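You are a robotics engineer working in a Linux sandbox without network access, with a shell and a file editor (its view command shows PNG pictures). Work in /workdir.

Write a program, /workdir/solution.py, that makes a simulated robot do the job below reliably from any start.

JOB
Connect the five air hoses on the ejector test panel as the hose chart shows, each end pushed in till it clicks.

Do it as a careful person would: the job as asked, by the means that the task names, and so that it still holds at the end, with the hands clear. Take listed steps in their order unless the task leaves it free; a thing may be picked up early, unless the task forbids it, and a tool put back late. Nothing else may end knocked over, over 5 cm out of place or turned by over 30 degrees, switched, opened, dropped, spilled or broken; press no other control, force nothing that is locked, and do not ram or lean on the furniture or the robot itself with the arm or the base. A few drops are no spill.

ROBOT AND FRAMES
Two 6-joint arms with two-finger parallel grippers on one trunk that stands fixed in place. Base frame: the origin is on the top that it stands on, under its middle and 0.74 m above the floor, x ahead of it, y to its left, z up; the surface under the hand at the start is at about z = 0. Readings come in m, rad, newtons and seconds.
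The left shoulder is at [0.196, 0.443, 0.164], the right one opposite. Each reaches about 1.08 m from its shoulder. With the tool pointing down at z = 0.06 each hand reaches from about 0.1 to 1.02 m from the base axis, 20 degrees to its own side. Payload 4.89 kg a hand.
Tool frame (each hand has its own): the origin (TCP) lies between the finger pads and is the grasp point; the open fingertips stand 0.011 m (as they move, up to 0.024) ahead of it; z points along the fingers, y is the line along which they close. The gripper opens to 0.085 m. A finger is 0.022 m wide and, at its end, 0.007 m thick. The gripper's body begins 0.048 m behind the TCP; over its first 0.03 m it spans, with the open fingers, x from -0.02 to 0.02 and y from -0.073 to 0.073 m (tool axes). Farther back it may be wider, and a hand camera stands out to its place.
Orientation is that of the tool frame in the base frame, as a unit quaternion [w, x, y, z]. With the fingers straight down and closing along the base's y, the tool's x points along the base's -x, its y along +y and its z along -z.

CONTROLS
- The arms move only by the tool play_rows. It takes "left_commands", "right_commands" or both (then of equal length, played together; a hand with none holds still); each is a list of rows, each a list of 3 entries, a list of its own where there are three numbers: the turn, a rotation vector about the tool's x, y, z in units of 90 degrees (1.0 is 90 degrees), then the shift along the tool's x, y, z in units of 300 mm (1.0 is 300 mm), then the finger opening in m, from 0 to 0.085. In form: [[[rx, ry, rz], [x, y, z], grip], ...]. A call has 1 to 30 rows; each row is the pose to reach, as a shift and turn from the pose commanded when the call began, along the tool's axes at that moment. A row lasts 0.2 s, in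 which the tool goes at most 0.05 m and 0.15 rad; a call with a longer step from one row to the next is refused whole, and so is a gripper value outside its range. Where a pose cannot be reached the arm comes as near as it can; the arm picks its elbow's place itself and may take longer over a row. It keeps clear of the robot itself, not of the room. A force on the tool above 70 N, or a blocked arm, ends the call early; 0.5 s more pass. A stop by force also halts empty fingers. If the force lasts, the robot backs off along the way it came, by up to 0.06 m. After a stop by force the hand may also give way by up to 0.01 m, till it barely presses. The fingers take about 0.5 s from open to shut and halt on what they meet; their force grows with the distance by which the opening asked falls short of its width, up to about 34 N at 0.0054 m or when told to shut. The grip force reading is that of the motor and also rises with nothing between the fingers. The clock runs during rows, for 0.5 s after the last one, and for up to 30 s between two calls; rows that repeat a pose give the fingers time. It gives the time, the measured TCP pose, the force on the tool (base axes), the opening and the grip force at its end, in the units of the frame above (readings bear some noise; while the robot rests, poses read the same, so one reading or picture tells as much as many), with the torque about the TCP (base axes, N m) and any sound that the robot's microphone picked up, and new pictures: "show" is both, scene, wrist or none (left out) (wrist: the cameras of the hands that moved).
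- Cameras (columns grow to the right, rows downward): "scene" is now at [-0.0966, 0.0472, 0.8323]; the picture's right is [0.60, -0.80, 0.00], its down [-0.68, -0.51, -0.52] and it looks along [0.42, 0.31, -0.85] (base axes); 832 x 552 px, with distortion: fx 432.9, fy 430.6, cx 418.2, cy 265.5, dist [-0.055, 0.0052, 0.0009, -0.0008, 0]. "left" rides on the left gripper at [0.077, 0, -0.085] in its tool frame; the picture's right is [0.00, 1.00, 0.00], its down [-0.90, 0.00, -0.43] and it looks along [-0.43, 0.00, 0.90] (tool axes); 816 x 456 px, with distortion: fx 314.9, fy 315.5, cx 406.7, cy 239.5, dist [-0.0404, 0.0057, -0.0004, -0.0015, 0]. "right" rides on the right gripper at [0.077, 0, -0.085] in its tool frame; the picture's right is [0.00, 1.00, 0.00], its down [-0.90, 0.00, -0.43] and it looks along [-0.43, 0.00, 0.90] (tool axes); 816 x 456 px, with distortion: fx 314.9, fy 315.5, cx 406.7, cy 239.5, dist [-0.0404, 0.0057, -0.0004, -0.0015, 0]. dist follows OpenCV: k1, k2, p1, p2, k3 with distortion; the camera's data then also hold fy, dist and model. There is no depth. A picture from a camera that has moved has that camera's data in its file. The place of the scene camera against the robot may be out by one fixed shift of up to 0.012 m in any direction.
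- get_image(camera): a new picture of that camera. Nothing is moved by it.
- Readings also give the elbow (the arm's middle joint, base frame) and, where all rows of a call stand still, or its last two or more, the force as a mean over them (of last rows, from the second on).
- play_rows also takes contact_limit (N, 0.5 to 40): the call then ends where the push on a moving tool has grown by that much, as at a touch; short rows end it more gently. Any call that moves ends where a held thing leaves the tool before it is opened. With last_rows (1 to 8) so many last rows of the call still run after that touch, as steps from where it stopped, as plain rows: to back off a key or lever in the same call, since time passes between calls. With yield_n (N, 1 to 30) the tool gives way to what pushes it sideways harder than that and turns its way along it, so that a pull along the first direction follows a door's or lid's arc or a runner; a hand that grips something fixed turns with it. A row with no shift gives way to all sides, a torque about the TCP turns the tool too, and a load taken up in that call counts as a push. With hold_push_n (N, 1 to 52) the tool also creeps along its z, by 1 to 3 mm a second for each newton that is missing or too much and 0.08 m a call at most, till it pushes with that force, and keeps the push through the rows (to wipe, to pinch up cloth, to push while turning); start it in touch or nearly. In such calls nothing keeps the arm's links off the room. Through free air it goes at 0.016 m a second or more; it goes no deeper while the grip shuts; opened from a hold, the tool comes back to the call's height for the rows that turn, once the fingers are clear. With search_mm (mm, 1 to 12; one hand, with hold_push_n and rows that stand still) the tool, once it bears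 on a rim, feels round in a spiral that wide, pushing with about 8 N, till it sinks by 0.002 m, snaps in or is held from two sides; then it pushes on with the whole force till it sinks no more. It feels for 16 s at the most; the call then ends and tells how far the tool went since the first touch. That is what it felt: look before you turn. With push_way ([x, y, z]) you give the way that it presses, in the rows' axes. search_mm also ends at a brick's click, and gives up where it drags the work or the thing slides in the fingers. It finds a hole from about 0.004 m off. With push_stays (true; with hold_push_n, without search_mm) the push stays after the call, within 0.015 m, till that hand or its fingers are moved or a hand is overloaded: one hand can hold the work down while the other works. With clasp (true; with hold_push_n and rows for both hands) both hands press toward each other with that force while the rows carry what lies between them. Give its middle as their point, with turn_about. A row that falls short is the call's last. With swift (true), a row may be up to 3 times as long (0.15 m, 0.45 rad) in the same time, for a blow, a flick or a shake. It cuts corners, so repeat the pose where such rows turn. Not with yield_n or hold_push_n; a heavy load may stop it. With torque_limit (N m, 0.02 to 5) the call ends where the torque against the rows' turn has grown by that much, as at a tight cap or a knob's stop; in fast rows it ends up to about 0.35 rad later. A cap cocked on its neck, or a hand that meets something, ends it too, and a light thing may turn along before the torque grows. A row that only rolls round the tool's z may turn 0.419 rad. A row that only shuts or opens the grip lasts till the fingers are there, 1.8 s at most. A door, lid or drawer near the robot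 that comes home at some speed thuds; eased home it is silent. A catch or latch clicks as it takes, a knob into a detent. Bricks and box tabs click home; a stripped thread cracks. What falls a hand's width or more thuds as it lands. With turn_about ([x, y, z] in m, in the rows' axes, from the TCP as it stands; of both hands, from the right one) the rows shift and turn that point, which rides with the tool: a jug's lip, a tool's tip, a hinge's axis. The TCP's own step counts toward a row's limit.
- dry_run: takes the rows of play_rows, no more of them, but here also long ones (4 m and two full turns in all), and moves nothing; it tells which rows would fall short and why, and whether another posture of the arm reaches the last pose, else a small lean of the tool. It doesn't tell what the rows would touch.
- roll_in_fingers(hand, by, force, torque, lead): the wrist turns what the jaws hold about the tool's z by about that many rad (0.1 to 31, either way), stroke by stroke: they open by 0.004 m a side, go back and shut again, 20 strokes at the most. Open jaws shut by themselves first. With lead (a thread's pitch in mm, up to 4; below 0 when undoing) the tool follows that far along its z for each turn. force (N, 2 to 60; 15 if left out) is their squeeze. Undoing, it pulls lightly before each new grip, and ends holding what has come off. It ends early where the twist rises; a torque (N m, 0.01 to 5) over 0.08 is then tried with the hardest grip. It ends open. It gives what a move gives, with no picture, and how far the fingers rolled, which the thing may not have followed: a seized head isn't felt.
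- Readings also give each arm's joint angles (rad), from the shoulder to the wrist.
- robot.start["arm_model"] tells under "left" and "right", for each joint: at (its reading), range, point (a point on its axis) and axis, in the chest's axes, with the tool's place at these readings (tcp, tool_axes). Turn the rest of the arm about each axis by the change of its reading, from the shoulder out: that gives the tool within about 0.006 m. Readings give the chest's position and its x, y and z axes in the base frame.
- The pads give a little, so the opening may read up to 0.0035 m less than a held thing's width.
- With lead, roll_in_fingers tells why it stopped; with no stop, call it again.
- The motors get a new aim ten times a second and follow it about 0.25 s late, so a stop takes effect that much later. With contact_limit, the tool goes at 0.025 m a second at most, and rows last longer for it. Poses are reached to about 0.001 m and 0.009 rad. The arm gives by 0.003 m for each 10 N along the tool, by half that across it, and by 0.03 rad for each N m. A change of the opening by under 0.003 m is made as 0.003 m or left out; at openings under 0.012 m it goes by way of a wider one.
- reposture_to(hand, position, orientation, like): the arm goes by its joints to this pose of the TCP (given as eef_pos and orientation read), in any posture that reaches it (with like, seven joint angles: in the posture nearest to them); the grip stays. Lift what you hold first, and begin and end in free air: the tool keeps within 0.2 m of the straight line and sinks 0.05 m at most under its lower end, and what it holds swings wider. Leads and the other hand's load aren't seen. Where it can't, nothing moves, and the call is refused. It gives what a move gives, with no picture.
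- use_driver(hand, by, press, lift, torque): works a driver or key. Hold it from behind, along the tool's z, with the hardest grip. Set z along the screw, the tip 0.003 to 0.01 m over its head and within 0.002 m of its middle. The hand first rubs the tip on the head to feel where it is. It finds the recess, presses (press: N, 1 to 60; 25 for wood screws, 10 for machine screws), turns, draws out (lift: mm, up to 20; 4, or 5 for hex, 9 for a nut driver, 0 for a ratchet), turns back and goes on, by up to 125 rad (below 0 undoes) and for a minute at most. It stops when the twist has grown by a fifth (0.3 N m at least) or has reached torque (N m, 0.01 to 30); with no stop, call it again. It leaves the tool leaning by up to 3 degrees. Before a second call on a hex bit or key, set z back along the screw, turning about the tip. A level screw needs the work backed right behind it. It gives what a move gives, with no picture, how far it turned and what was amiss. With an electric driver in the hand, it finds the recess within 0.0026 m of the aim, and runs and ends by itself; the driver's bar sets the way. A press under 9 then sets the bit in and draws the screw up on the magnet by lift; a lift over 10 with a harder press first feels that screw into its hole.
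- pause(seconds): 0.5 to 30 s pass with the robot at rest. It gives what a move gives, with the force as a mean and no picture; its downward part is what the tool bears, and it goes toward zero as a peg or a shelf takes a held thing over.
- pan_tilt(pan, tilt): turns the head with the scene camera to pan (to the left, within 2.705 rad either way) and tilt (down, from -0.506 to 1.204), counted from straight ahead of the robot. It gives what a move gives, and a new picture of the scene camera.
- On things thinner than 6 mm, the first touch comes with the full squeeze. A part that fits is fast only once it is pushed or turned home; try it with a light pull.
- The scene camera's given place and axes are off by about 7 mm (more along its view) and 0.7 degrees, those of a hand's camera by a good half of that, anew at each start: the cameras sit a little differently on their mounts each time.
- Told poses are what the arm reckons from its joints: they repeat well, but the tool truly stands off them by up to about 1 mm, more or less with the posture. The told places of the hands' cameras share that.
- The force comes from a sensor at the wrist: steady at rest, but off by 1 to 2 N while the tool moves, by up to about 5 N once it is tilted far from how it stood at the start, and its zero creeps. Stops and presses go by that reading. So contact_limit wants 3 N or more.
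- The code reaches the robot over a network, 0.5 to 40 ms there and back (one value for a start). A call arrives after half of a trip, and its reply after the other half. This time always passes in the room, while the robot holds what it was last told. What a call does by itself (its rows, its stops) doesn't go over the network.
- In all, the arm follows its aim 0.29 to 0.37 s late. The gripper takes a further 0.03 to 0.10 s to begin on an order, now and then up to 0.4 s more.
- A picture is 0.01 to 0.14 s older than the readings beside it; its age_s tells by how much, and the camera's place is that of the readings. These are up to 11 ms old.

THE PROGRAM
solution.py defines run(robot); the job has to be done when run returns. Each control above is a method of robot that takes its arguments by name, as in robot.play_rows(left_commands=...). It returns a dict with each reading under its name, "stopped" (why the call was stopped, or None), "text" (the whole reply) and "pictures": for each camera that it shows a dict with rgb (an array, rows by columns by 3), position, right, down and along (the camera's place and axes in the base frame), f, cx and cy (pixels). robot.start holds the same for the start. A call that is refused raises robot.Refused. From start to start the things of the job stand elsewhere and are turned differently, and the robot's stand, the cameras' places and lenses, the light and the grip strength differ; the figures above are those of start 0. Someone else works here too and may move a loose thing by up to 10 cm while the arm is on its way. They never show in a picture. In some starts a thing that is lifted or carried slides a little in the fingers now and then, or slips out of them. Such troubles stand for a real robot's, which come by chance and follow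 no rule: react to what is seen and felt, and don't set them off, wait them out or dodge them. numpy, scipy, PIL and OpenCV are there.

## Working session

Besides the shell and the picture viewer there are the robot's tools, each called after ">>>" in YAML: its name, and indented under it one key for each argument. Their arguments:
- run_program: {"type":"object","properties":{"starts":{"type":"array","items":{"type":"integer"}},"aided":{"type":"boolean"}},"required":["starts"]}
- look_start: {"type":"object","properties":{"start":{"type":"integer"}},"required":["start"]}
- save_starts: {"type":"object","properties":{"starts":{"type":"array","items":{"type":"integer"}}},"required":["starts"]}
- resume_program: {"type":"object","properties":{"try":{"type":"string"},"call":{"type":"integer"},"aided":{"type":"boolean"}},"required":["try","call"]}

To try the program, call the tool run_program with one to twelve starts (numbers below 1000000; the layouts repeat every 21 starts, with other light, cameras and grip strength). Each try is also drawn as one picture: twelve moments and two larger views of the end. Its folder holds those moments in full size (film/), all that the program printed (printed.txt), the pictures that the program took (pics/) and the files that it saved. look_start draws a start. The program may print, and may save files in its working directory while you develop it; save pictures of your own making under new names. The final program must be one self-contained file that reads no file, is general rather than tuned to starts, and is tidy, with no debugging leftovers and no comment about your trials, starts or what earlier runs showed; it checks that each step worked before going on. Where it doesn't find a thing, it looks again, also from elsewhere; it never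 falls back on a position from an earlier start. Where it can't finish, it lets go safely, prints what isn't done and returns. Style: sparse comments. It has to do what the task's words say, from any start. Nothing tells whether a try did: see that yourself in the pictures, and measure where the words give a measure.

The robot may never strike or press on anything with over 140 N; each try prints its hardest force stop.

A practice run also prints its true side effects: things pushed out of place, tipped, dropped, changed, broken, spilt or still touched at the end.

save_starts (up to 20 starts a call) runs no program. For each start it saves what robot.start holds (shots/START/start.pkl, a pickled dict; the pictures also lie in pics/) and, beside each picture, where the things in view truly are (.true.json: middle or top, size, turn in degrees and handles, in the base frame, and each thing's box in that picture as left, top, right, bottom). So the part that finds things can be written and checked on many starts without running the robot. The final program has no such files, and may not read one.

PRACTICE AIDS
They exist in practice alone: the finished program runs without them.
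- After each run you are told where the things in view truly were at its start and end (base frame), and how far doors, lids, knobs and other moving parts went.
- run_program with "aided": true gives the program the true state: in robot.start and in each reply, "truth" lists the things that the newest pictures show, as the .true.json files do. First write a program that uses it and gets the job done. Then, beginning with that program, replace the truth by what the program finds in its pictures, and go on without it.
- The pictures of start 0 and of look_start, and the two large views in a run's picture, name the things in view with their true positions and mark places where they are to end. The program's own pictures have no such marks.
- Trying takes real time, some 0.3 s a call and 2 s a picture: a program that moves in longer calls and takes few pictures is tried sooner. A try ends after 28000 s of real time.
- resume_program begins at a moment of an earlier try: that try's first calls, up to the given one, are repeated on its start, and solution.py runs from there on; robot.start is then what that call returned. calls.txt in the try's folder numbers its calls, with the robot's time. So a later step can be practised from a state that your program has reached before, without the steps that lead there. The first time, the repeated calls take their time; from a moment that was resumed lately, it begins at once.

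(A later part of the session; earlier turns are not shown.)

```bash
cd /workdir; cat src/f_job.py
```

```text
# ---------------------------------------------------------------- measuring what is held

FLOPS = np.radians(np.arange(-140, 141, 2))


def sight_port(views, guess):
    """Where the pictures put a port's mouth."""
    A, b = np.eye(3), guess.copy()
    for view in views:
        pixel = find_bore(view, guess, 0.003)
        if pixel is not None:
            ray = view.rays(pixel)[0]
            weight = 12 * (np.eye(3) - np.outer(ray, ray))
            A, b = A + weight, b + weight @ view.eye
    return np.linalg.solve(A, b)


def sight_hold(view, hold, colour):
    """The hold, corrected if the sleeve's edges show that it has slid in the fingers."""
    (p, R), axis, sideways = view.pose, held_axis(hold), np.eye(3)[1]
    side, shifts = np.cross(sideways, axis), np.arange(-0.01, 0.01, 0.0001)
    metal = np.sqrt(view.gray + 5) if colour == "black" else (
        np.sqrt(view.rgb.min(2) + 5.0) - 0.5 * view.stain(colour) / np.sqrt(view.gray + 20))
    metal = cv2.GaussianBlur(metal, (0, 0), 0.6)
    marks = hold.centre + np.array([[FRONT - 0.0003, 0.0062], [REAR, 0.0043], [FERRULE, 0.0041]]) @ [axis, side]
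    steps = []
    for mark, half, sign in zip(marks, (0.0015, 0.0035, 0.0025), (1, -1, 1)):
        points = mark + shifts[:, None, None] * axis + np.outer(np.linspace(-half, half, 9), sideways)
        steps.append(np.maximum(sign * np.gradient(sample(metal, view.project(p + points @ R.T), 0.0).mean(1)), 0))
    match = ndimage.maximum_filter1d(steps, 15).prod(0)
    if match.max() < 0.005:
        return hold
    steps = np.array(steps) * (np.abs(shifts - shifts[match > 0.98 * match.max()].mean()) < 0.0013)
    weights = np.maximum(steps - 0.6 * steps.max(1, keepdims=True), 0) + 1e-12
    slid = weights @ shifts / weights.sum(1)
    normals = np.cross(sideways, marks + np.outer(slid, axis) - R.T @ (view.eye - p))[::2]
    along = np.linalg.solve(normals @ np.c_[axis, side], normals @ axis * slid[::2])[0] - 0.0005
    log('   sight', 1000 * along, 1000 * (slid[1] - slid[2]), match.max())  #dev
    if abs(along) < 0.0012 or not 0.0001 < slid[1] - slid[2] < 0.0011:
        return hold
    return hold._replace(centre=hold.centre + along * axis)


def flop_scores(view, end):
    """For each of FLOPS, how much the far end of the held hose seems to hang that way."""
    R, covered = view.pose[1], cv2.dilate(view.hand.astype(np.float32), np.ones((13, 13)))
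    out, reach, drop = np.meshgrid(azimuth(-R[:, 0]) + FLOPS, np.arange(0.14, 0.181, 0.01),
                                   np.arange(0.02, 0.091, 0.005), indexing="ij")
    centres = end.centre + reach[..., None] * heading(out) - drop[..., None] * UP
    axis = 0.45 * heading(out) - 0.893 * UP
    frame = np.stack([axis, unit(np.cross(axis, centres - view.eye))], -2)

    def share(along, aside):
        points = centres[..., None, :] + np.array(list(itertools.product(along, aside))) @ frame
        hidden = (np.abs(unit(points - view.eye) @ R[:, 1]) < 0.11) | (sample(covered, view.project(points)) > 0)
        shown = np.where(hidden, np.nan, view.shows(end.colour, points))
        return np.nansum(shown, -1) / np.maximum(np.isfinite(shown).sum(-1), 1), np.isfinite(shown).mean(-1)

    body, seen = share(np.linspace(-0.014, 0.005, 5), [-0.004, 0, 0.004])
    flanks = [share(np.linspace(-0.025, 0.005, 5), [aside])[0] for aside in (-0.013, 0.013)]
    tail = np.max([share([-0.032, -0.04, -0.048], [aside])[0] for aside in (-0.004, 0, 0.004)], 0)
    score = np.maximum(body + 0.3 * tail - np.maximum(*flanks) - 0.5 * share([0.016, 0.022], [-0.006, 0.006])[0],
                       0.5 * body)
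    score = (np.where(seen > 0.45, score, 0.7 - 0.06 * FLOPS[:, None, None] ** 2)
             - 0.08 * ((drop - 0.051) / 0.025) ** 2 - 0.08 * ((reach - 0.167) / 0.02) ** 2)
    # The near part of the hose already bends toward the same side.
    gap = np.linspace(-0.006, 0.006, 25)
    profile = sample(view.stain(end.colour), view.project(end.centre - 0.047 * end.axis + np.outer(gap, R[:, 1])))
    bend = 210 * gap[ndimage.uniform_filter1d(profile, 7, mode="nearest").argmax()]
    # Far to the side only the middle of the hose is in the picture.
    root = End(end.colour, 0.069 * UP, -UP)
    middle = end.centre + turned_about(hanging_hose(root, 0)[25:48] - root.centre, out[:, 0, 0])
    off = sample(ndimage.distance_transform_edt(~view.mask(end.colour)), view.project(middle))
    met = (off * view.depth(middle) / view.f < 0.012) & np.isfinite(view.shows(end.colour, middle))
    far = np.clip(4 * (np.abs(FLOPS) - 1.5), 0, 1) * (bend * np.sign(FLOPS) > 0.4) * np.minimum(met.sum(1) / 6, 1)
    return score.max((1, 2)) + 0.35 * far - np.clip(0.5 * np.abs(np.clip(FLOPS, -1.3, 1.3) - bend) - 0.2, 0, 0.4)


# ---------------------------------------------------------------- the job

LOOKOUTS = ((0.3, 0.41, 0.36), (0.3, 0.3, 0.4), (0.26, 0.5, 0.4))
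CALIBRATION = (((-0.02, 0.17, 0.28), (-0.02, 0.06, 0), (0.7, -0.7, 0)), ((0.09, 0, 0.24), (-0.05, 0, 0.05), (0, -1, 0)),
               ((-0.04, 0, 0.22), (-0.04, 0, 0), (1, 0.3, 0)), ((-0.02, -0.17, 0.28), (-0.02, -0.06, 0), (0.3, 1, 0)))
CHART_EYES, CHART_MIDDLE = ((0.03, -0.04, 0.36), (0.02, -0.1, 0.39), (0.05, 0.08, 0.38)), (0.26, 0, 0.12)
LEFT_REST, RIGHT_REST = np.array([0.3, 0.0, 1.5, 1.5, np.pi / 2, 0.0]), np.array([0.5, -0.3, 0.32])
HIGH, CARRY, FIRM = 0.21, 0.33, 22.0
SEARCHES = ((-0.24, 0.24, 0.33), (-0.32, 0.0, 0.25), (0.0, 0.3, 0.25))
TURNING_PLACE = (0.1, -0.08, CARRY)
LAYING_PLACES = ((-0.13, -0.31, 0.014), (-0.07, -0.39, 0.014), (-0.1, -0.24, 0.014))
PECKS = sorted(itertools.product(np.arange(-3, 4) * 0.0022, np.arange(-1, 2) * 0.0018),
               key=lambda at: np.hypot(at[0] + 0.0008, 2.2 * at[1]))[:15]
SETBACKS_PER_HOSE, MOST_STEPS = 8, 70


class Setback(Exception):
    pass


def spread(x0, x1, y0, y1, z=0.01):
    return np.array([(x, y, z) for x in np.linspace(x0, x1, 5) for y in np.linspace(y0, y1, 4)])


def spots_on(end):
    return end.centre + np.outer([TIP, FRONT, MIDDLE, REAR, FERRULE - 0.01], end.axis)


def clutter(lying, end):
    """The points of hoses on the table, but for those of this end."""
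    return lying[to_segment(lying, *(end.centre + np.outer([TIP, -0.05], end.axis))) > 0.0095]


class Job:
    def __init__(self, robot):
        self.robot = robot
        self.arm = Arm(robot, Room(np.array(LOOKOUTS[0]) * [1, 1, 0] + [0.07, 0, 0]))
        self.hoses, self.latched = [], set()
        self.standoff, self.unloaded, self.hold, self.dropped = None, None, None, False
        self.shunned, self.tried = collections.defaultdict(list), collections.defaultdict(list)
        self.setbacks, self.snags = collections.Counter(), collections.Counter()
        self.laying_places = itertools.cycle(LAYING_PLACES)

    @property
    def room(self):
        return self.arm.room

    def tour(self, poses, floor):
        arm, views = self.arm, []
        for p, R in poses:
            if arm.travel(p, R, floor, hold=2):
                arm.idle.append((arm.pose[1], arm.force))
                views.append(arm.look())
        return views

    def survey(self, points, distance=0.33, count=3):
        self.rise(HIGH)
        return self.tour(viewpoints(self.room, points, distance, count, self.arm.joints, HIGH, 0.7), HIGH)

    def rise(self, height, limit=3.5):
        """Goes up, feeling for hoses on the way; False if every way is barred."""
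        arm, start, load = self.arm, self.arm.aim, self.arm.load
        if start[0][2] > height - 0.005:
            return True
        for way in itertools.islice(exits(self.room, *start, arm.width, height), 4):
            passed = 0
            for _ in range(3):
                if arm.play(chain([arm.aim, *way[passed:]], 0.01, 0.1), contact_limit=limit):
                    return True
                log('   rise barred', arm.pose[0], arm.load - load)  #dev
                passed = (len(way) - 1) * int(arm.pose[0][2] > start[0][2] + 0.002)
                # A hose that has slipped off again leaves no load.
                if norm(arm.load - load) > 2:
                    break
            arm.play(chain([arm.aim, *way[:passed], start], 0.01, 0.1), contact_limit=10)
        return False

    def park_right_arm(self):
        start = self.robot.start
        w, x, y, z = start["right_orientation"]
        shift = Rotation.from_quat([x, y, z, w]).inv().apply(RIGHT_REST - start["right_eef_pos"])
        self.robot.play_rows(right_commands=[[[0, 0, 0], (shift * t / 0.3).tolist(), 0.085]
                                             for t in np.linspace(0, 1, int(norm(shift) / 0.04) + 2)[1:]])

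    def locate_panel(self):
        for eye in np.array(LOOKOUTS):
            views = self.tour([camera_pose(eye, eye * [1, 1, 0], [1, 0, 0])], 0.2)
            room = find_panel(views[0]) if views else None
            if room:
                self.arm.room = room
                views += self.tour([camera_pose(room.place(eye), room.place(at), away)
                                    for eye, at, away in CALIBRATION], 0.15)
                fitted = calibrate(views, room)
                if fitted:
                    self.arm.mount, self.arm.room = fitted
                    log('ROOM', self.arm.mount, self.room.origin, self.room.yaw)  #dev
                    return
        raise Setback("the panel was not found")

    def study_chart(self):
        room = self.room
        for eye in CHART_EYES:
            for view in self.tour([camera_pose(room.place(eye), room.place(CHART_MIDDLE), [1, 0, 0.5], 0.15)], 0.2):
                self.hoses = read_chart(view, room) or []
            if self.hoses:
                log('CHART', self.hoses)  #dev
                return
        raise Setback("the chart could not be read")

    def loose_ends(self, views, colour):
        room = self.room
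        plugs = [plugged_end(room, port, colour).centre for port in room.plugged]

        def loose(end):
            return all(norm(end.centre - plug) > 0.012 for plug in plugs) and room.to_hoses(end.centre) > 0.008

        ends = [self.settled(end) for end in find_ends(views, colour, room) if loose(end)]
        for end in list(ends) if len(ends) % 2 else ():
            _, other, share = trace(views, end, room)
            log('  partner', share, other.centre, other.axis, versus(other))  #dev
            if (share > 0.85 and (judge(views, other) > 0.3).sum() >= 2 and loose(other)
                    and all(norm(other.centre - known.centre) > 0.012 for known in ends)):
                ends.append(self.settled(other, 3))
        for end in ends: log('  found', end.centre, end.axis, versus(end))  #dev
        return ends

    def settled(self, end, doubt=1):
        """Puts an end that seems to lie on the table exactly on it, and none below it."""
        table, slope = self.room.origin[2], end.axis[2]
        if abs(end.centre[2] - table - SLEEVE_R) < 0.0018 * doubt and abs(slope) < 0.05 * doubt ** 2:
            return End(end.colour, np.r_[end.centre[:2], table + SLEEVE_R], unit(end.axis * [1, 1, 0]))
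        lowest = min(along * slope - radius * norm(end.axis[:2])
                     for along, radius in ((TIP - 0.0008, 0.002), (FRONT, SLEEVE_R), (CHAMFER, SLEEVE_R)))
        return end._replace(centre=np.r_[end.centre[:2], max(end.centre[2], table - lowest)])

    def refine(self, end, grip=None):
        """Measures an end from close by, in postures like that of the grip."""
        near = inverse(grip.p, grip.R) if grip else self.arm.joints
        views = []
        for p, R in viewpoints(self.room, spots_on(end), 0.19, 4, near, end.centre[2] + 0.05, 0.4, end.axis):
            views += self.tour([(p, R)], min(p[2], HIGH))
            if len(views) < 2:
                continue
            for guess in itertools.chain([end], (other for other in find_ends(views, end.colour, self.room)
                                                 if norm(other.centre - end.centre) < 0.015)):
                fitted, shares = fit_end(views, fit_end(views, guess)[0])
                log('  refine', fitted.centre, fitted.axis, shares, versus(fitted))  #dev
                if sorted(shares)[-2] > 0.9 - 0.1 * len(views):
                    return self.settled(fitted), [view for view, share in zip(views, shares) if share > 0.5]
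        raise Setback(f"the {end.colour} end is not where it was seen")

    def confirm(self, end, views):
        """A last look at an end, which may have crept or been moved."""
        view = self.arm.look()
        fitted, shares = fit_end(views + [view], end)
        log('  standoff', fitted.centre, fitted.axis, shares, versus(fitted))  #dev
        if shares[-1] < 0.5:
            alone, (share,) = fit_end([view], fit_end([view], end)[0])
            log('  standoff alone', alone.centre, alone.axis, share, versus(alone))  #dev
            if share > max(0.6, shares[-1] + 0.2):
                shift = alone.centre - end.centre + MIDDLE * (alone.axis - end.axis)
                ray = unit(end.centre - view.eye)
                fitted, shares = end._replace(centre=end.centre + shift - ray * (shift @ ray)), [share]
        if shares[-1] < 0.3 or norm(fitted.centre - end.centre) > 0.006 or fitted.axis @ end.axis < 0.98:
            raise Setback(f"the {end.colour} end has moved")
        return self.settled(fitted)

    def take(self, end, grip, views):
        arm = self.arm
        log('  grip', grip.cost, grip.p, 'lean', grip.hold.lean, 'depth', grip.depth, 'skew', grip.skew, 'roll', grip.roll, 'back', grip.back)  #dev
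        above = grip.p + STANDOFF * grip.back
        if not arm.travel(above, grip.R, min(above[2], 0.1), grip=grip.opening, hold=2):
            raise Setback(f"no way leads to the {end.colour} end")
        end = self.confirm(end, views)
        p, R, _ = grip_pose(end, grip.roll, grip.hold.lean, grip.depth, grip.skew)
        self.standoff, self.unloaded = arm.aim, arm.load
        for opening in (grip.opening, grip.opening - 0.009):
            arm.move(p + 0.6 * STANDOFF * grip.back, R, step=0.005, contact_limit=8)
            if opening != arm.grip:
                arm.play([], grip=opening, hold=2)
            if arm.move(p, R, step=0.004, hold=2, contact_limit=5):
                arm.settle(p, R)
                break
            if norm(arm.pose[0] - p) < max(0.003, grip.depth - 0.0045):
                arm.move(arm.pose[0] + 0.0007 * grip.back, R, hold=1)
                break
        else:
            raise Setback(f"the fingers met something on their way to the {end.colour} end")
        p, R = arm.pose
        arm.play([], grip=0, hold=3)
        arm.trail.clear()
        log('  closed', arm.width, arm.reply['left_gripper_force'], arm.force, arm.pose[0] - p)  #dev
        if not self.holding():
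            raise Setback(f"the fingers did not close on the {end.colour} sleeve")
        axis = R.T @ end.axis
        hold = Hold(None, np.arctan2(axis[0], axis[2]))
        middle = R.T @ (end.centre + MIDDLE * end.axis - p) * [1, 0, 1]
        self.hold = hold._replace(centre=middle - MIDDLE * held_axis(hold))
< truncated lines 279-419 >
...ose in hoses if port in hose.ports)
        self.tried[port].append(out)
        self.seat(hose, port, way, 0.1, hanging_hose(plugged_end(room, port, colour), out))
        self.snags[hose], self.shunned[hose] = 0, []

    def landings(self, room, hoses):
        return {port: landing_costs(room, hose, port) + sum(
            2.5 * np.exp(-(wrap(AZIMUTHS - out) / 0.5) ** 2) for out in self.tried[port])
            for hose in hoses for port in hose.ports}

    def carry_high(self, tip, way=None):
        """Brings the held end upright over tip; with no way given, by the least motion."""
        arm = self.arm
        if way is None:
            q = inverse(*upright(self.hold, tip, AZIMUTHS))
            free = self.room.clearance(q, 0.014) > 0.005
            way = AZIMUTHS[np.where(free, np.abs(q - arm.joints) @ JOINT_WEIGHTS, np.inf).argmin()]
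        arrived = arm.travel(*upright(self.hold, tip, way), CARRY - 0.04, speed=0.7, hold=4)
        self.check_grip()
        return way if arrived else None

    def sight_flop(self, colour, way):
        """How far from straight ahead the held hose hangs; a turn of the hand tells it from the background."""
        arm, belief, home = self.arm, 0 * FLOPS, self.arm.aim
        tip = self.held(colour).centre - TIP * UP
        for pose in (upright(self.hold, tip, way + 0.3), upright(self.hold, tip, way - 0.3)):
            if self.room.clearance(inverse(*pose), 0.014) > 0.003:
                arm.move(*pose, turn=0.06, hold=4)
                scores = flop_scores(arm.look(), self.held(colour))
                belief = (scores - ((FLOPS[:, None] - FLOPS) / 0.5) ** 2).max(1)
                arm.move(*home, turn=0.06, hold=4)
                break
        belief = belief + flop_scores(arm.look(), self.held(colour))
        log('   held', versus(self.held(colour)), true_flop(self, colour, way), 'belief', belief.max())  #dev
        return FLOPS[belief.argmax()]

    def present(self, colour, landings, bearable):
        """Holds a first end over the port, and in the way, from which its hose falls best."""
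        spot, choice = self.room.place(TURNING_PLACE), None
        way = self.carry_high(spot)
        for tries_left in (3, 2, 1, 0):
            if way is None:
                break
            flop = self.sight_flop(colour, way)
            costs = first_costs(self.room, colour, landings, self.hold, flop)
            best = min(costs, key=costs.get, default=None)
            log('  flop', np.degrees(flop), 'now', choice, costs.get(choice), 'best', best, costs.get(best))  #dev
            if best is None or (choice and costs[best] > bearable):
                break
            if choice in costs and costs[choice] < (costs[best] + 0.6 if tries_left else bearable):
                return choice[0], way, way + np.pi + flop
            if choice:
                self.carry_high(spot)
            choice = best
            self.carry_high(spot, AZIMUTHS[choice[1]])
            way = self.carry_high(self.room.port(choice[0]) * [1, 1, 0] + (CARRY - 0.04) * UP, AZIMUTHS[choice[1]])
        raise Setback(f"held by this end, the {colour} hose would fall out of reach")

    def follow_hose(self, hose, port):
        """Looks at the hose in a port from more and more sides; gives its other end and the views."""
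        root = plugged_end(self.room, port, hose.colour)
        ring = root.centre * [1, 1, 0] + circle(0.17, 12) + 0.03 * UP
        views, expected = [], self.room.hoses[hose]
        for points, distance in ((np.vstack([expected[::6], expected[-1] + circle(0.04, 6) - 0.03 * UP]), 0.3),
                                 (ring, 0.4), (ring[:7], 0.33), (ring[6:], 0.33)):
            views = views[-3:] + self.survey(points, distance)
            if len(views) < 3:
                continue
            points, end, share = trace(views, root, self.room)
            log('  traced', share, end.centre, end.axis, versus(end))  #dev
            if share > 0.9 and (judge(views, end) > 0.3).sum() >= 2:
                self.room.hoses[hose] = points
                fitted, shares = fit_end(views, fit_end(views, end)[0])
                log('  fitted', shares, versus(fitted))  #dev
                return fitted if sorted(shares)[-2] > 0.65 else end, views
        raise Setback(f"the hose in {port} could not be followed to its other end")

    def second_end(self, hose, first):
        """Plugs in the free end of a hose that sits in first."""
        arm, room, port = self.arm, self.room, fellow(hose, first)
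        end, views = self.follow_hose(hose, first)
        own, lying = room.hoses[hose], lying_hoses(views, room)
        carries = {lean: Carry(room, hose, first, lean) for lean in LEANS}

        def planned(end):
            hoses = [clutter(lying, end), own[norm(own - end.centre) > 0.05], *carries[LEANS[0]].hoses]
            plan = plan_second(room, end, carries, hoses, self.shunned[hose])
            log('  plan second', plan and plan[0], 'out', np.degrees(azimuth(end.centre - room.port(first))), norm((end.centre - room.port(first))[:2]))  #dev
            if plan is None or plan[0] > 5.3 + 1.5 * self.setbacks[hose]:
                self.snags[hose] += 1
                raise Setback(f"the free end of the hose in {first} cannot be brought to {port}")
            return plan[1:]

        def slack():
            log('      carry', arm.pose[0], arm.load - self.unloaded, norm(arm.load - self.unloaded))  #dev
            return norm(arm.load - self.unloaded) < 4 and self.holding() and "pop" not in arm.heard

        end, views = self.refine(end, planned(end)[0])
        grip, path = planned(end)
        self.shunned[hose].append(grip.roll)
        self.take(end, grip, views)
        if not arm.follow(path, 5, slack):
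            self.check_grip()
            raise Setback(f"the {hose.colour} hose caught on something")
        way = azimuth(path[-1][1][:, 0])
        self.seat(hose, port, way, 0.05, seated_arch(room, hose))
        arm.room = room.with_hose(room.hoses[hose])
        self.follow_hose(hose, port)

    def seat(self, hose, port, way, height, line):
        """Lowers the held end from height over a port, pushes it in and lets go; the hose then lies along line."""
        arm, colour, views = self.arm, hose.colour, []
        for above in (height, 0.018):
            arm.move(*upright(self.hold, self.room.port(port) + above * UP, way), step=0.012, hold=2)
            self.check_grip()
            views.append(arm.look())
            log('   held', versus(self.held(colour)), true_flop(self, colour, way))  #dev
            self.hold = sight_hold(views[-1], self.hold, colour)
        mouth = sight_port(views, self.room.port(port))
        self.mouth = mouth; log('  seat', port, 'way', np.degrees(way), 'mouth-port', 1000 * (mouth - self.room.port(port)))  #dev
        p, R = upright(self.hold, mouth, way)
        arm.heard.discard("snap")
        trail = list(arm.trail)
        for ahead, aside in PECKS:
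            log('    peck', ahead, aside)  #dev
            entered = self.push(p + ahead * heading(way) + aside * R[:, 1], R)
            if entered and (self.clicked() or self.rock(colour, mouth)):
                break
            arm.move(np.r_[arm.pose[0][:2], max(arm.pose[0][2], p[2]) + (0.012 if entered else 0.003)], loaded=True)
            arm.trail = list(trail)
            if entered:
                raise Setback(f"the {colour} end did not click in {port}")
        else:
            raise Setback(f"the {colour} end did not find the bore of {port}")
        self.room.plugged[port], self.room.hoses[hose], self.dropped = colour, line, False
        self.latched.add(port)
        print(f"the {colour} end clicked in {port}")
        self.let_go(retreat(way, azimuth(line[len(line) // 2] - mouth)))

    def clicked(self):
        return "snap" in self.arm.heard

    def press(self, step):
        """One step down, giving way sideways; gives the force after it."""
        arm = self.arm
        arm.move(arm.aim[0] + 0.00017 * (arm.load - self.unloaded) * [1, 1, 0] - step * UP, hold=2, loaded=True)
        self.check_grip()
        return (arm.load - self.unloaded)[2]

    def push(self, p, R):
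        """Presses the held end down through the pose p; False if it misses the bore."""
        arm = self.arm
        arm.move(p + 0.0025 * UP, R, step=0.006, hold=2)
        arm.settle(p + 0.0025 * UP, R)
        self.unloaded, force, touch, inside = arm.load, 0, None, False
        while force < FIRM and arm.pose[0][2] > p[2] - HOME_DEPTH - 0.002 and not self.clicked():
            force = self.press(0.001 if inside else 0.0013)
            moved = arm.pose[0] - p
            log('     push', 1000 * moved, arm.load - self.unloaded, arm.heard)  #dev
            if inside or self.clicked():
                continue
            if norm(moved[:2]) > 0.0035 or (force < 5 and moved[2] < (touch[0] - 0.003 if touch else -0.006)):
                return False
            if touch is None and force > 2.5:
                touch = (moved[2], force)
            elif touch and force > max(8.5, touch[1] + 4):
                inside = touch[0] - moved[2] > 0.00012 * (force - touch[1])
                if not inside:
                    return False
        return inside or self.clicked()

    def rock(self, colour, mouth):
        """Stands an end that has turned in the fingers upright in the bore, and presses again; True at the click."""
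        arm, end, leant = self.arm, self.held(colour), 0.0
        tip = np.r_[mouth[:2], end.centre[2] - TIP]
        line = arm.pose[1].T @ (tip - end.centre - MIDDLE * end.axis)
        log('     pivot', np.degrees(np.arctan2(line[0], line[2]) - self.hold.lean), versus(end))  #dev
        for angle in self.hold.lean - np.arctan2(line[0], line[2]) + np.array([0, -0.08, 0.08, -0.16, 0.16]):
            p, R = arm.pose
            turn = rotation((angle - leant) * R[:, 1])
            p, R = mouth + turn @ (p - mouth), turn @ arm.aim[1]
            if self.clicked() or self.room.clearance(inverse(p + 0.004 * UP, R), 0.014) < -0.004:
                continue
            arm.move(p - 0.002 * UP, R, turn=0.04, hold=2, loaded=True)
            leant, force = angle, 0
            while force < FIRM and arm.pose[0][2] > p[2] - 0.005 and not self.clicked():
                force = self.press(0.001)
                log('     rock', angle, 1000 * (arm.pose[0] - p), arm.load - self.unloaded, arm.heard)  #dev
        return self.clicked()

    def let_go(self, shifts):
        arm = self.arm
        p, R = arm.pose
        arm.play([(p, R)], hold=1, loaded=True)
        arm.play([], grip=LOOSE - 0.002, hold=2)
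        arm.play(chain([(p + shift, R) for shift in (0 * UP, *shifts)], 0.008, 0.1), hold=1)
        self.standoff = None
        self.rise(HIGH)

    def recover(self):
        """Takes what the hand holds back to where it came from, and lets go."""
        arm = self.arm
        arm.aim = arm.pose
        if arm.grip == 0:
            if arm.trail and (arm.width < 0.003 or not arm.follow(arm.trail[::-1], 10)):
                self.standoff = None
            arm.play([], grip=LOOSE + 0.006, hold=3)
        if self.standoff:
            arm.follow([self.standoff], 15)
        self.standoff = None
        self.rise(HIGH)
        arm.play([], grip=LOOSE)

    def inspect(self):
        """Looks at the ends that were plugged in; after a pop, one of them has to be out."""
        room, popped, support = self.room, "pop" in self.arm.heard, collections.Counter()
        self.arm.heard.clear()
        plugs = {port: plugged_end(room, port, colour) for port, colour in room.plugged.items()}
        for distance in (0.26, 0.32, 0.22) if plugs else ():
            views = self.survey(np.array([end.centre + s * UP for end in plugs.values() for s in (-0.009, 0.02)]),
                                distance, 4)
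            if len(views) < 2:
                continue
            for port, end in plugs.items():
                empty = any(find_bore(view, room.port(port), 0.001) is not None for view in views)
                fitted, shares = fit_end(views, end)
                seen = sum(share > 0.65 for share in shares) >= 2
                support[port] += sum(sorted(shares)[-2:]) - 200 * max(fitted.centre[2] - end.centre[2] - 0.002, 0)
                log('  inspect', port, empty, seen, 1000 * (fitted.centre - end.centre), np.round(shares, 2))  #dev
                if empty and not seen:
                    self.forget(port)
            if not popped or len(room.plugged) < len(plugs):
                return
        self.latched.discard(min(support, key=support.get, default=None))

    def undone(self):
        return [hose for hose in self.hoses if not set(hose.ports) <= self.latched]

    def work(self):
        for _ in range(MOST_STEPS):
            todo = [hose for hose in self.undone() if self.setbacks[hose] < SETBACKS_PER_HOSE]
            if not todo:
                break
            hoses = next_hoses(self.room, [hose for hose in todo if hose in self.room.hoses] or todo)
            hose = hoses[0]
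            ports = sorted((port for port in hose.ports if port in self.room.plugged), key=self.latched.__contains__)
            log('STEP', hose, ports, self.snags[hose])  #dev
            try:
                if not ports:
                    self.first_end(hoses)
                elif ports[0] not in self.latched:
                    self.reseat(hose, ports[0])
                elif self.snags[hose] > 1:
                    self.replug(hose, ports[0])
                else:
                    self.second_end(hose, ports[0])
                if "pop" in self.arm.heard or not self.undone():
                    self.inspect()
            except (Setback, self.robot.Refused) as setback:
                print(setback)
                log('SETBACK', setback); DEV['setbacks'] = DEV.get('setbacks', 0) + 1  #dev
                if DEV['setbacks'] > 7: return  #dev
                self.setbacks[hose] += 1
                self.snags[hose] += 1
                self.recover()
                if "pop" in self.arm.heard or self.setbacks[hose] > 2:
                    self.inspect()

    def finish(self):
        with contextlib.suppress(self.robot.Refused):
            self.recover()
            self.arm.travel(*forward(LEFT_REST), HIGH)
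        for hose in self.undone():
            print(f"not done: the {hose.colour} hose from {hose.ports[0]} to {hose.ports[1]}")
        if self.hoses and not self.undone():
            print("all five hoses are connected")


def run(robot):
    job = Job(robot)
    try:
        job.park_right_arm()
        job.locate_panel()
        job.study_chart()
        job.arm.play([], grip=LOOSE)
        job.work()
    except (Setback, robot.Refused) as setback:
        print(f"not done: {setback}")
    finally:
        job.finish()
    log('DONE', len(job.latched), 'setbacks', DEV.get('setbacks', 0))  #dev
```

```bash
cd /workdir; sed -n 275,425p src/f_job.py
```

```text
        axis = R.T @ end.axis
        hold = Hold(None, np.arctan2(axis[0], axis[2]))
        middle = R.T @ (end.centre + MIDDLE * end.axis - p) * [1, 0, 1]
        self.hold = hold._replace(centre=middle - MIDDLE * held_axis(hold))
        log('  hold', self.hold)  #dev
        arm.look(); log('   held', versus(self.held(end.colour)))  #dev

    def held(self, colour):
        p, R = self.arm.pose
        return End(colour, p + R @ self.hold.centre, R @ held_axis(self.hold))

    def holding(self):
        return 0.0113 < self.arm.width < 0.0142

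    def check_grip(self):
        if not self.holding():
            self.dropped = True
            raise Setback("the end slipped out of the fingers")

    def choose_end(self, colour, side):
        """Searches the table, that side first, for the end that is best to take; gives it, a grip and what lies by."""
        room, options = self.room, []
        bands = [(0.16 * side, 0.38 * side), (-0.16 * side, -0.38 * side)]
        bands.insert(0 if self.dropped else 2, (-0.18, 0.18))
        for (x0, x1, distance), band in itertools.product(SEARCHES, bands):
            views = self.survey(room.place(spread(x0, x1, *band)), distance)
            if len(views) < 2:
                continue
            lying = lying_hoses(views, room)
            for end in self.loose_ends(views, colour):
                hoses = [clutter(lying, end), *room.hoses.values()]
                tries = sum(norm(end.centre - place) < 0.02 for place in self.shunned[colour])
                extra = 3 * tries + 20 * self.dropped * room.to_panel(end.centre)
                options += [(grip.cost + extra, tries, end, grip, hoses)
                            for grip in grips(room, end, hoses, LEANS + CROSS_LEANS)[:1]]
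            if any(tries < 2 for _, tries, *_ in options):
                break
        if not options:
            raise Setback(f"no {colour} hose was found within reach")
        return min(options, key=lambda option: option[0])[2:]

    def first_end(self, hoses):
        """Picks up a loose hose and plugs one end of it in, as one of these like hoses."""
        arm, colour = self.arm, hoses[0].colour
        end, grip, around = self.choose_end(colour, 1 if sum(PORTS[port][1] for port in hoses[0].ports) > 0 else -1)
        self.shunned[colour].append(end.centre)
        end, views = self.refine(end, grip)
        found = grips(self.room, end, around, LEANS + CROSS_LEANS)
        if not found:
            raise Setback(f"the {colour} end is out of reach")
        self.take(end, found[0], views)
        arm.move(arm.aim[0] + 0.02 * UP, step=0.02)
        if found[0].hold.lean in LEANS:
            self.plug_first(hoses, 7 + 1.5 * self.setbacks[hoses[0]])
        else:
            self.lay_out(colour)

    def lay_out(self, colour):
        """Lays the held hose down in the open, where its ends are easy to take; gives the held end's place."""
        arm, room = self.arm, self.room
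        place = room.place(next(self.laying_places))
        R = tool_axes(-room.R[:, 0], UP, self.hold.lean)
        p = place - R @ self.hold.centre
        if not (self.rise(CARRY + 0.05, 6) and arm.travel(p + room.R @ [0.13, 0, 0.35], R, CARRY, 0.7)
                and arm.travel(p + 0.02 * UP, R, speed=0.4)):
            raise Setback(f"the {colour} hose could not be laid out")
        arm.move(p, R, step=0.005, hold=3, contact_limit=5)
        self.check_grip()
        arm.play([], grip=LOOSE + 0.006, hold=3)
        self.standoff, self.dropped = None, False
        self.rise(HIGH)
        arm.play([], grip=LOOSE)
        return place

    def draw_out(self, hose, port, extra_cost):
        """Takes the end that stands in a port, sets it upright and draws it out; gives the way that the hand leans."""
        arm, room, own = self.arm, self.room, self.room.hoses[hose]
        end = plugged_end(room, port, hose.colour)
        found = grips(room, end, [own[norm(own - end.centre) > 0.06], *room.without(hose).hoses.values()])
        if not found:
            raise Setback(f"the {hose.colour} end in {port} is out of reach")
        grip = min(found, key=lambda grip: grip.cost + extra_cost(grip)
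                   + 1.5 * sum(grip.roll @ roll > 0.85 for roll in self.shunned[port]))
        self.shunned[port].append(grip.roll)
        self.rise(HIGH)
        try:
            end, views = self.refine(end, grip)
        except Setback:
            self.inspect()
            raise
        if end.axis[2] > -0.95 or to_segment(room.port(port), end.centre, end.centre + TIP * end.axis) > 0.004:
            self.forget(port)
            raise Setback(f"the {hose.colour} end has left {port}")
        self.take(end, grip, views)
        way, held = azimuth(arm.aim[1][:, 0]), self.held(hose.colour)
        for height in (held.centre[2] + TIP * held.axis[2] - room.port(port)[2], 0.012):
            pose = upright(self.hold, room.port(port) + height * UP, way)
            arm.move(*pose, step=0.002, turn=0.03, hold=2, loaded=True)
            log('    draw', height, arm.load - self.unloaded, arm.width, arm.heard)  #dev
        arm.heard.discard("pop")
        if not self.holding() or norm(arm.load - self.unloaded) > 5:
            self.let_go([0 * UP])
            raise Setback(f"the {hose.colour} end is stuck in {port}")
        self.forget(port)
        return way

    def forget(self, port):
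        """Notes that a port is empty, and that its end will be found near the panel."""
        room, self.dropped = self.room, True
        room.plugged.pop(port, None)
        room.hoses = {hose: line for hose, line in room.hoses.items() if set(hose.ports) & set(room.plugged)}
        self.latched.discard(port)

    def reseat(self, hose, port):
        """Pushes in anew an end that stands in its port but may have come loose."""
        line = self.room.hoses[hose]
        self.seat(hose, port, self.draw_out(hose, port, lambda grip: 0), 0.03, line)

    def replug(self, hose, port):
        """Draws a first end out of its port again, by a grip from which its hose will fall better."""
        cleared, own = self.room.without(hose), self.room.hoses[hose]
        out, landings = azimuth(own[len(own) // 3] - own[0]), self.landings(cleared, [hose])

        @functools.cache
        def outlook(way):
            flop = wrap(out - way - np.pi)
            costs = first_costs(cleared, hose.colour, landings, full_hold(LEANS[0]), np.clip(flop, -1.3, 1.3))
            return min(costs.values(), default=20) + 5 * max(abs(flop) - 1.2, 0)

        self.draw_out(hose, port, lambda grip: outlook(round(azimuth(grip.roll), 3)))
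        try:
            if self.setbacks[hose] % 4 < 3:
                self.plug_first([hose], np.inf)
        finally:
            if self.holding():
                self.shunned[hose.colour].append(self.lay_out(hose.colour))

    def plug_first(self, hoses, bearable):
        """Lifts the held hose clear and plugs the held end in."""
        room, colour = self.room, hoses[0].colour
        if not self.rise(CARRY, 6):
            raise Setback(f"the {colour} hose caught on something")
        self.check_grip()
        port, way, out = self.present(colour, self.landings(room, hoses), bearable)
        hose = next(hose for hose in hoses if port in hose.ports)
        self.tried[port].append(out)
        self.seat(hose, port, way, 0.1, hanging_hose(plugged_end(room, port, colour), out))
        self.snags[hose], self.shunned[hose] = 0, []

    def landings(self, room, hoses):
        return {port: landing_costs(room, hose, port) + sum(
```

```bash
cd /workdir; cat src/b_arm.py src/c_view.py
```

```text
# ---------------------------------------------------------------- moving

class Arm:
    def __init__(self, robot, room):
        self.robot, self.room = robot, room
        self.reply = robot.start
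        self.aim = self.pose
        self.grip = min(self.width, 0.085)
        self.mount = np.zeros(6)
        self.heard, self.trail, self.idle = set(), [], [(self.pose[1], self.force)]

    @property
    def pose(self):
        w, x, y, z = self.reply["left_orientation"]
        return np.array(self.reply["left_eef_pos"]), Rotation.from_quat([x, y, z, w]).as_matrix()

    @property
    def joints(self):
        return np.delete(self.reply["left_joint angles"], 2)

    @property
    def width(self):
        return self.reply["left_grip_width"]

    @property
    def force(self):
        return np.array(self.reply.get("left_mean force", self.reply["left_contact_force"]))

    @property
    def load(self):
        """The force, less the part that readings with an idle hand put down to its orientation."""
        terms = np.array([np.r_[R.ravel(), 1] for R, _ in self.idle])
        gains = np.linalg.solve(terms.T @ terms + 0.05 * np.eye(10), terms.T @ [force for _, force in self.idle])
        return self.force - np.r_[self.pose[1].ravel(), 1] @ gains

    def listen(self, reply):
        self.reply = reply
        self.heard |= {sound for text in reply["text"].split("\n") if text.startswith("heard")
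                       for sound in ("snap", "pop") if sound in text}

    def play(self, poses, grip=None, hold=0, loaded=False, **options):
        """Runs through poses; False if the arm was stopped or fell short."""
        if grip is not None:
            self.grip = grip
        poses = chain([self.aim] + (poses or [self.aim]), 0.048, 0.145)
        poses += poses[-1:] * hold
        for first in range(0, len(poses), 30):
            part = poses[first:first + 30]
            p0, R0 = self.aim
            rows = [[(turn_between(R0, R) / (np.pi / 2)).tolist(), (R0.T @ (p - p0) / 0.3).tolist(), self.grip]
                    for p, R in part]
            self.listen(self.robot.play_rows(left_commands=rows, **options))
            self.aim = part[-1]
            p, R = self.pose
            astray = norm(p - self.aim[0]) > 0.004 or norm(turn_between(R, self.aim[1])) > 0.025
            if self.reply["stopped"] or (astray and not loaded):
                self.aim = self.pose
                gaps = [norm(at - p) + 0.1 * norm(turn_between(turned, R)) for at, turned in part]
                self.trail += part[:np.argmin(gaps)]
                return False
            self.trail += part
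        return True

    def follow(self, poses, limit, carry_on=lambda: True):
        """Like play, but gently and in short calls, with a check after each."""
        path = chain([self.aim] + poses, 0.03, 0.13)
        return all(self.play(path[k:k + 6], contact_limit=limit) and carry_on() for k in range(0, len(path), 6))

    def move(self, p, R=None, step=0.03, turn=0.1, **options):
        return self.play(chain([self.aim, (p, self.aim[1] if R is None else R)], step, turn), **options)

    def settle(self, p, R):
        """Takes out what is left between the aim and the reached pose."""
        for _ in range(2):
            at, turned = self.pose
            if norm(at - p) < 0.0005 and norm(turn_between(turned, R)) < 0.007:
                break
            self.aim = self.pose
            self.move(p, R, hold=2)

    def travel(self, p, R, floor=0.0, speed=1.0, grip=None, hold=1):
        """Goes to a pose by a free path."""
        goal = inverse(p, R)
        for _ in range(3):
            opening = max(self.width, self.grip if grip is None else grip) if self.grip else self.width
            path = None if np.isnan(goal).any() else self.room.route(self.joints, goal, opening, floor)
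            if path is None:
                return False
            q = np.concatenate([np.linspace(a, b, 200) for a, b in zip(path, path[1:])])
            at, turned = forward(q)
            cost = np.maximum.reduce([
                norm(np.diff(at, axis=0)) / 0.042, np.abs(np.diff(q, axis=0)).max(1) / 0.14,
                Rotation.from_matrix(turned[:-1].swapaxes(1, 2) @ turned[1:]).magnitude() / 0.125]) / speed
            total = np.r_[0, np.cumsum(cost)]
            picks = np.searchsorted(total, np.linspace(0, total[-1], int(total[-1]) + 2)[1:-1])
            if self.play([(at[i], turned[i]) for i in picks] + [(p, R)], grip=grip, hold=hold):
                return True
        return False

    def look(self):
        return View(self.robot.get_image(camera="left")["pictures"]["left"], self.mount, self.pose, self.width)


# ---------------------------------------------------------------- pictures

class View:
    def __init__(self, picture, mount, pose, opening):
        self.rgb, self.pose, self.opening = picture["rgb"], pose, opening
        self.told = (np.array(picture["position"], float), Rotation.from_matrix(
            np.array([picture["right"], picture["down"], picture["along"]], float).T).as_matrix())
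        self.f = picture["f"]
        self.K = np.array([[self.f, 0, picture["cx"]], [0, picture["fy"], picture["cy"]], [0, 0, 1.0]])
        self.dist = np.array(picture["dist"], float)
        self.gray = cv2.GaussianBlur(self.rgb.astype(np.float32).mean(2), (0, 0), 0.6)
        self.masks = {}
        self.remount(mount)

    def remount(self, mount):
        p, R = self.told
        self.eye, self.R = p + R @ mount[:3], R @ rotation(mount[3:6])

    def depth(self, points):
        return (points - self.eye) @ self.R[:, 2]

    def project(self, points):
        c = (points - self.eye) @ self.R
        z = np.maximum(c[..., 2], 1e-3)
        x, y = np.clip(c[..., 0] / z, -2, 2), np.clip(c[..., 1] / z, -2, 2)
        k1, k2, p1, p2, k3 = self.dist
        r2 = x * x + y * y
        radial = 1 + r2 * (k1 + r2 * (k2 + r2 * k3))
        u = x * radial + 2 * p1 * x * y + p2 * (r2 + 2 * x * x)
        v = y * radial + 2 * p2 * x * y + p1 * (r2 + 2 * y * y)
        return np.stack([self.K[0, 0] * u + self.K[0, 2], self.K[1, 1] * v + self.K[1, 2]], -1)

    def rays(self, pixels):
        flat = cv2.undistortPointsIter(np.asarray(pixels, float).reshape(-1, 1, 2), self.K, self.dist,
                                       None, None, (cv2.TERM_CRITERIA_COUNT, 20, 0)).reshape(-1, 2)
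        return unit(np.c_[flat, np.ones(len(flat))] @ self.R.T)

    def hand(self):
        """The pixels that the hand covers."""
        p, R = self.pose
        balls = hand_balls(self.opening)
        shell = (balls[:, None, :3] + (1.15 * balls[:, None, 3:] + 0.001) * directions(40)) @ R.T + p
        covered = np.zeros(self.gray.shape, np.uint8)
        for side, first in ((-1, 12), (1, 19)):
            pad = list(np.flatnonzero(balls[:12, 1] * side > 0))
            for group in (pad, pad[2:] + [first, first + 1], [first + 1, first + 2, first + 3]):
                outline = cv2.convexHull(self.project(shell[group].reshape(-1, 3)).astype(np.int32))
                cv2.fillConvexPoly(covered, outline, 1)
        return covered > 0

    def balanced(self):
        rgb = cv2.GaussianBlur(self.rgb.astype(np.float32), (0, 0), 0.6)
        lit = rgb[::4, ::4][self.gray[::4, ::4] > 0.8 * np.median(self.gray)] + 1
        return cv2.split(rgb / np.median(lit / lit.mean(1, keepdims=True), 0))

    def stain(self, colour):
        """A picture that is bright where this colour is."""
        r, g, b = self.balanced
        return (r + g) / 2 - b if colour == "yellow" else b - r if colour == "blue" else -self.gray

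    def mask(self, colour):
        if colour not in self.masks:
            if colour == "black":
                matt = cv2.morphologyEx(self.gray, cv2.MORPH_OPEN, np.ones((3, 3)))
                around = cv2.morphologyEx(matt, cv2.MORPH_CLOSE, np.ones((55, 55)))
                found = (matt < 0.52 * np.minimum(around, 170)) & ~self.mask("blue") & ~self.mask("yellow")
            else:
                found = self.stain(colour) > (2 * self.gray + 20) * (0.15 if colour == "yellow" else 0.23)
            gloss = np.ones((5, 5) if colour == "black" else (3, 3))
            found = cv2.morphologyEx((found & ~self.hand).astype(np.uint8), cv2.MORPH_CLOSE, gloss)
            self.masks[colour] = found > 0
        return self.masks[colour]

    def shows(self, colour, points):
        """1 where points have the colour, 0 where they have not, NaN where they are out of sight."""
        u, v = np.moveaxis(np.rint(self.project(points)).astype(int), -1, 0)
        rows, columns = self.gray.shape
        inside = (u >= 0) & (u < columns) & (v >= 0) & (v < rows) & (self.depth(points) > 0.02)
        u, v = u * inside, v * inside
        return np.where(inside & ~self.hand[v, u], self.mask(colour)[v, u], np.nan)


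def sample(image, pixels, beyond=np.nan):
    return ndimage.map_coordinates(image, [pixels[..., 1], pixels[..., 0]], order=1, cval=beyond)


def circle(radius, n=16):
    return radius * heading(np.arange(n) * 2 * np.pi / n)


def directions(n):
    z = (2 * np.arange(n) + 1) / n - 1
    return heading(np.arange(n) * 2.39996) * np.sqrt(1 - z * z)[:, None] + UP * z[:, None]


def port_contrast(view, centres):
    """How much each place looks like a dark bore in a bright ring."""
    ring = sample(view.gray, view.project(centres[..., None, :] + circle(0.0055, 8)), 0.0)
    bore = sample(view.gray, view.project(centres[..., None, :] + circle(0.0012, 3)), 255.0)
    low = np.sort(ring, -1)[..., 1]
    return np.clip((low - bore.mean(-1)) / (low + 20), 0, 0.4) / 0.4


def find_panel(view):
    """The room whose ports match the picture best, or None."""
    xs, ys = np.arange(0.12, 0.56, 0.001), np.arange(0.14, 0.72, 0.001)
    grid = np.stack(np.meshgrid(xs, ys, [0.0], indexing="ij"), -1)[:, :, 0]
    layers = {top: ndimage.gaussian_filter(ndimage.maximum_filter(port_contrast(view, grid + UP * top), 4), 1)
              for top in {p[2] for p in PORTS.values()}}
    best = (0.0, None)
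    for yaw in np.arange(-0.3, 0.301, 0.0125):
        total = sum(ndimage.shift(layers[p[2]], -np.round((rotation(UP * yaw) @ p)[:2] / 0.001), order=0)
                    for p in PORTS.values())
        i, j = np.unravel_index(total.argmax(), total.shape)
        if total[i, j] > best[0]:
            best = (total[i, j], Room(grid[i, j], yaw))
    return best[1] if best[0] > 5 else None


def find_bore(view, centre, reach):
    """The pixel of the bore within reach of centre, or None."""
    offsets = np.arange(-reach, reach + 1e-6, 0.0005)
    near = centre + np.stack(np.meshgrid(offsets, offsets, [0.0]), -1).reshape(-1, 3)
    contrast = port_contrast(view, near)
    if contrast.max() < 0.6:
        return None
    centre = near[contrast > 0.9 * contrast.max()].mean(0)
    radii, spokes = np.arange(0.001, 0.0056, 0.0001), circle(1.0, 24)
    for _ in range(3):
        profile = sample(view.gray, view.project(centre + spokes[:, None] * radii[:, None]))
        if np.isnan(profile).any():
            return None
        dark, bright = profile[:, :4].mean(), profile[:, -8:].mean(1, keepdims=True)
        edge = radii[0] + 0.0001 * np.clip(2.5 - 4 * (profile - dark) / np.maximum(bright - dark, 1), 0, 1).sum(1)
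        shift = 2 * (spokes * edge[:, None]).mean(0)
        centre = centre + shift
    return view.project(centre) if np.std(edge - spokes @ shift) < 0.0003 else None


def calibrate(views, room):
    """Fits the camera's mount and the panel's place to the ports in all views."""
    x = np.r_[np.zeros(6), room.origin, room.yaw]
    for reach in (0.009, 0.003):
        seen = [(view, name, find_bore(view, room.port(name), reach)) for view in views for name in PORTS]
        seen = [s for s in seen if s[2] is not None]
        if len(seen) < 20:
            return None

        def misfit(x):
            trial = Room(x[6:9], x[9])
            for view in views:
                view.remount(x[:6])
            errors = [view.project(trial.port(name)) - pixel for view, name, pixel in seen]
            return np.r_[np.concatenate(errors), x[:3] / 0.02, x[3:6] / 0.03]

        x = least_squares(misfit, x, loss="soft_l1", f_scale=0.4, x_scale=0.001).x
        error, room = np.median(np.abs(misfit(x))), Room(x[6:9], x[9])
    return (x[:6], room) if error < 0.8 else None


def read_chart(view, room):
    """The hoses that the chart draws on its plan of the panel, or None."""
    def on_chart(plan):
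        slope = np.array([[np.sin(CHART_LEAN), 0, np.cos(CHART_LEAN)], [0, 1, 0]])
        return view.project(room.place([CHART_FOOT, 0, 0] + plan @ slope))

    ink = np.minimum(cv2.morphologyEx(view.gray, cv2.MORPH_BLACKHAT, np.ones((5, 5))), 20)
    spots = CHART_SCALE * np.array(list(PORTS.values()))[:, :2]
    shifts = np.stack(np.meshgrid(np.arange(0.17, 0.24, 0.001), np.arange(-0.04, 0.04, 0.001)), -1).reshape(-1, 2)
    rings = [sample(ink, on_chart(shifts[:, None, None] + spots[:, None] + circle(r, 16)[:, :2]), 0.0).mean((1, 2))
             for r in (0.0175, 0.021)]
    spots = dict(zip(PORTS, spots + shifts[(rings[0] - rings[1]).argmax()]))
    tints = {colour: view.stain(colour) / (view.gray + 20) for colour in ("yellow", "blue")}
    tints["black"] = -0.3 * np.log(view.gray + 20) - 0.3 * np.abs(tints["blue"])
    lines = []
    for ports, (colour, tint) in itertools.product(itertools.combinations(PORTS, 2), tints.items()):
        a, b = spots[ports[0]], spots[ports[1]]
        way = unit(b - a)
        points = np.linspace(a + 0.022 * way, b - 0.022 * way, 30)[:, None]
        pixels = on_chart(points + np.outer([-0.009, 0.009, -0.002, 0, 0.002], way[::-1] * [1, -1]))
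        values = sample(tint, pixels)[(sample(view.hand.astype(np.float32), pixels) == 0).all(1)]
        if len(values) > 12:
            lines.append((np.percentile(values[:, 2:].max(1) - values[:, :2].max(1), 15), Hose(colour, ports)))
    hoses = []
    for strength, hose in sorted(lines, reverse=True):
        if strength > 0.12 and not any(set(hose.ports) & set(other.ports) for other in hoses):
            hoses.append(hose)
    return hoses if 2 * len(hoses) == len(PORTS) else None
```

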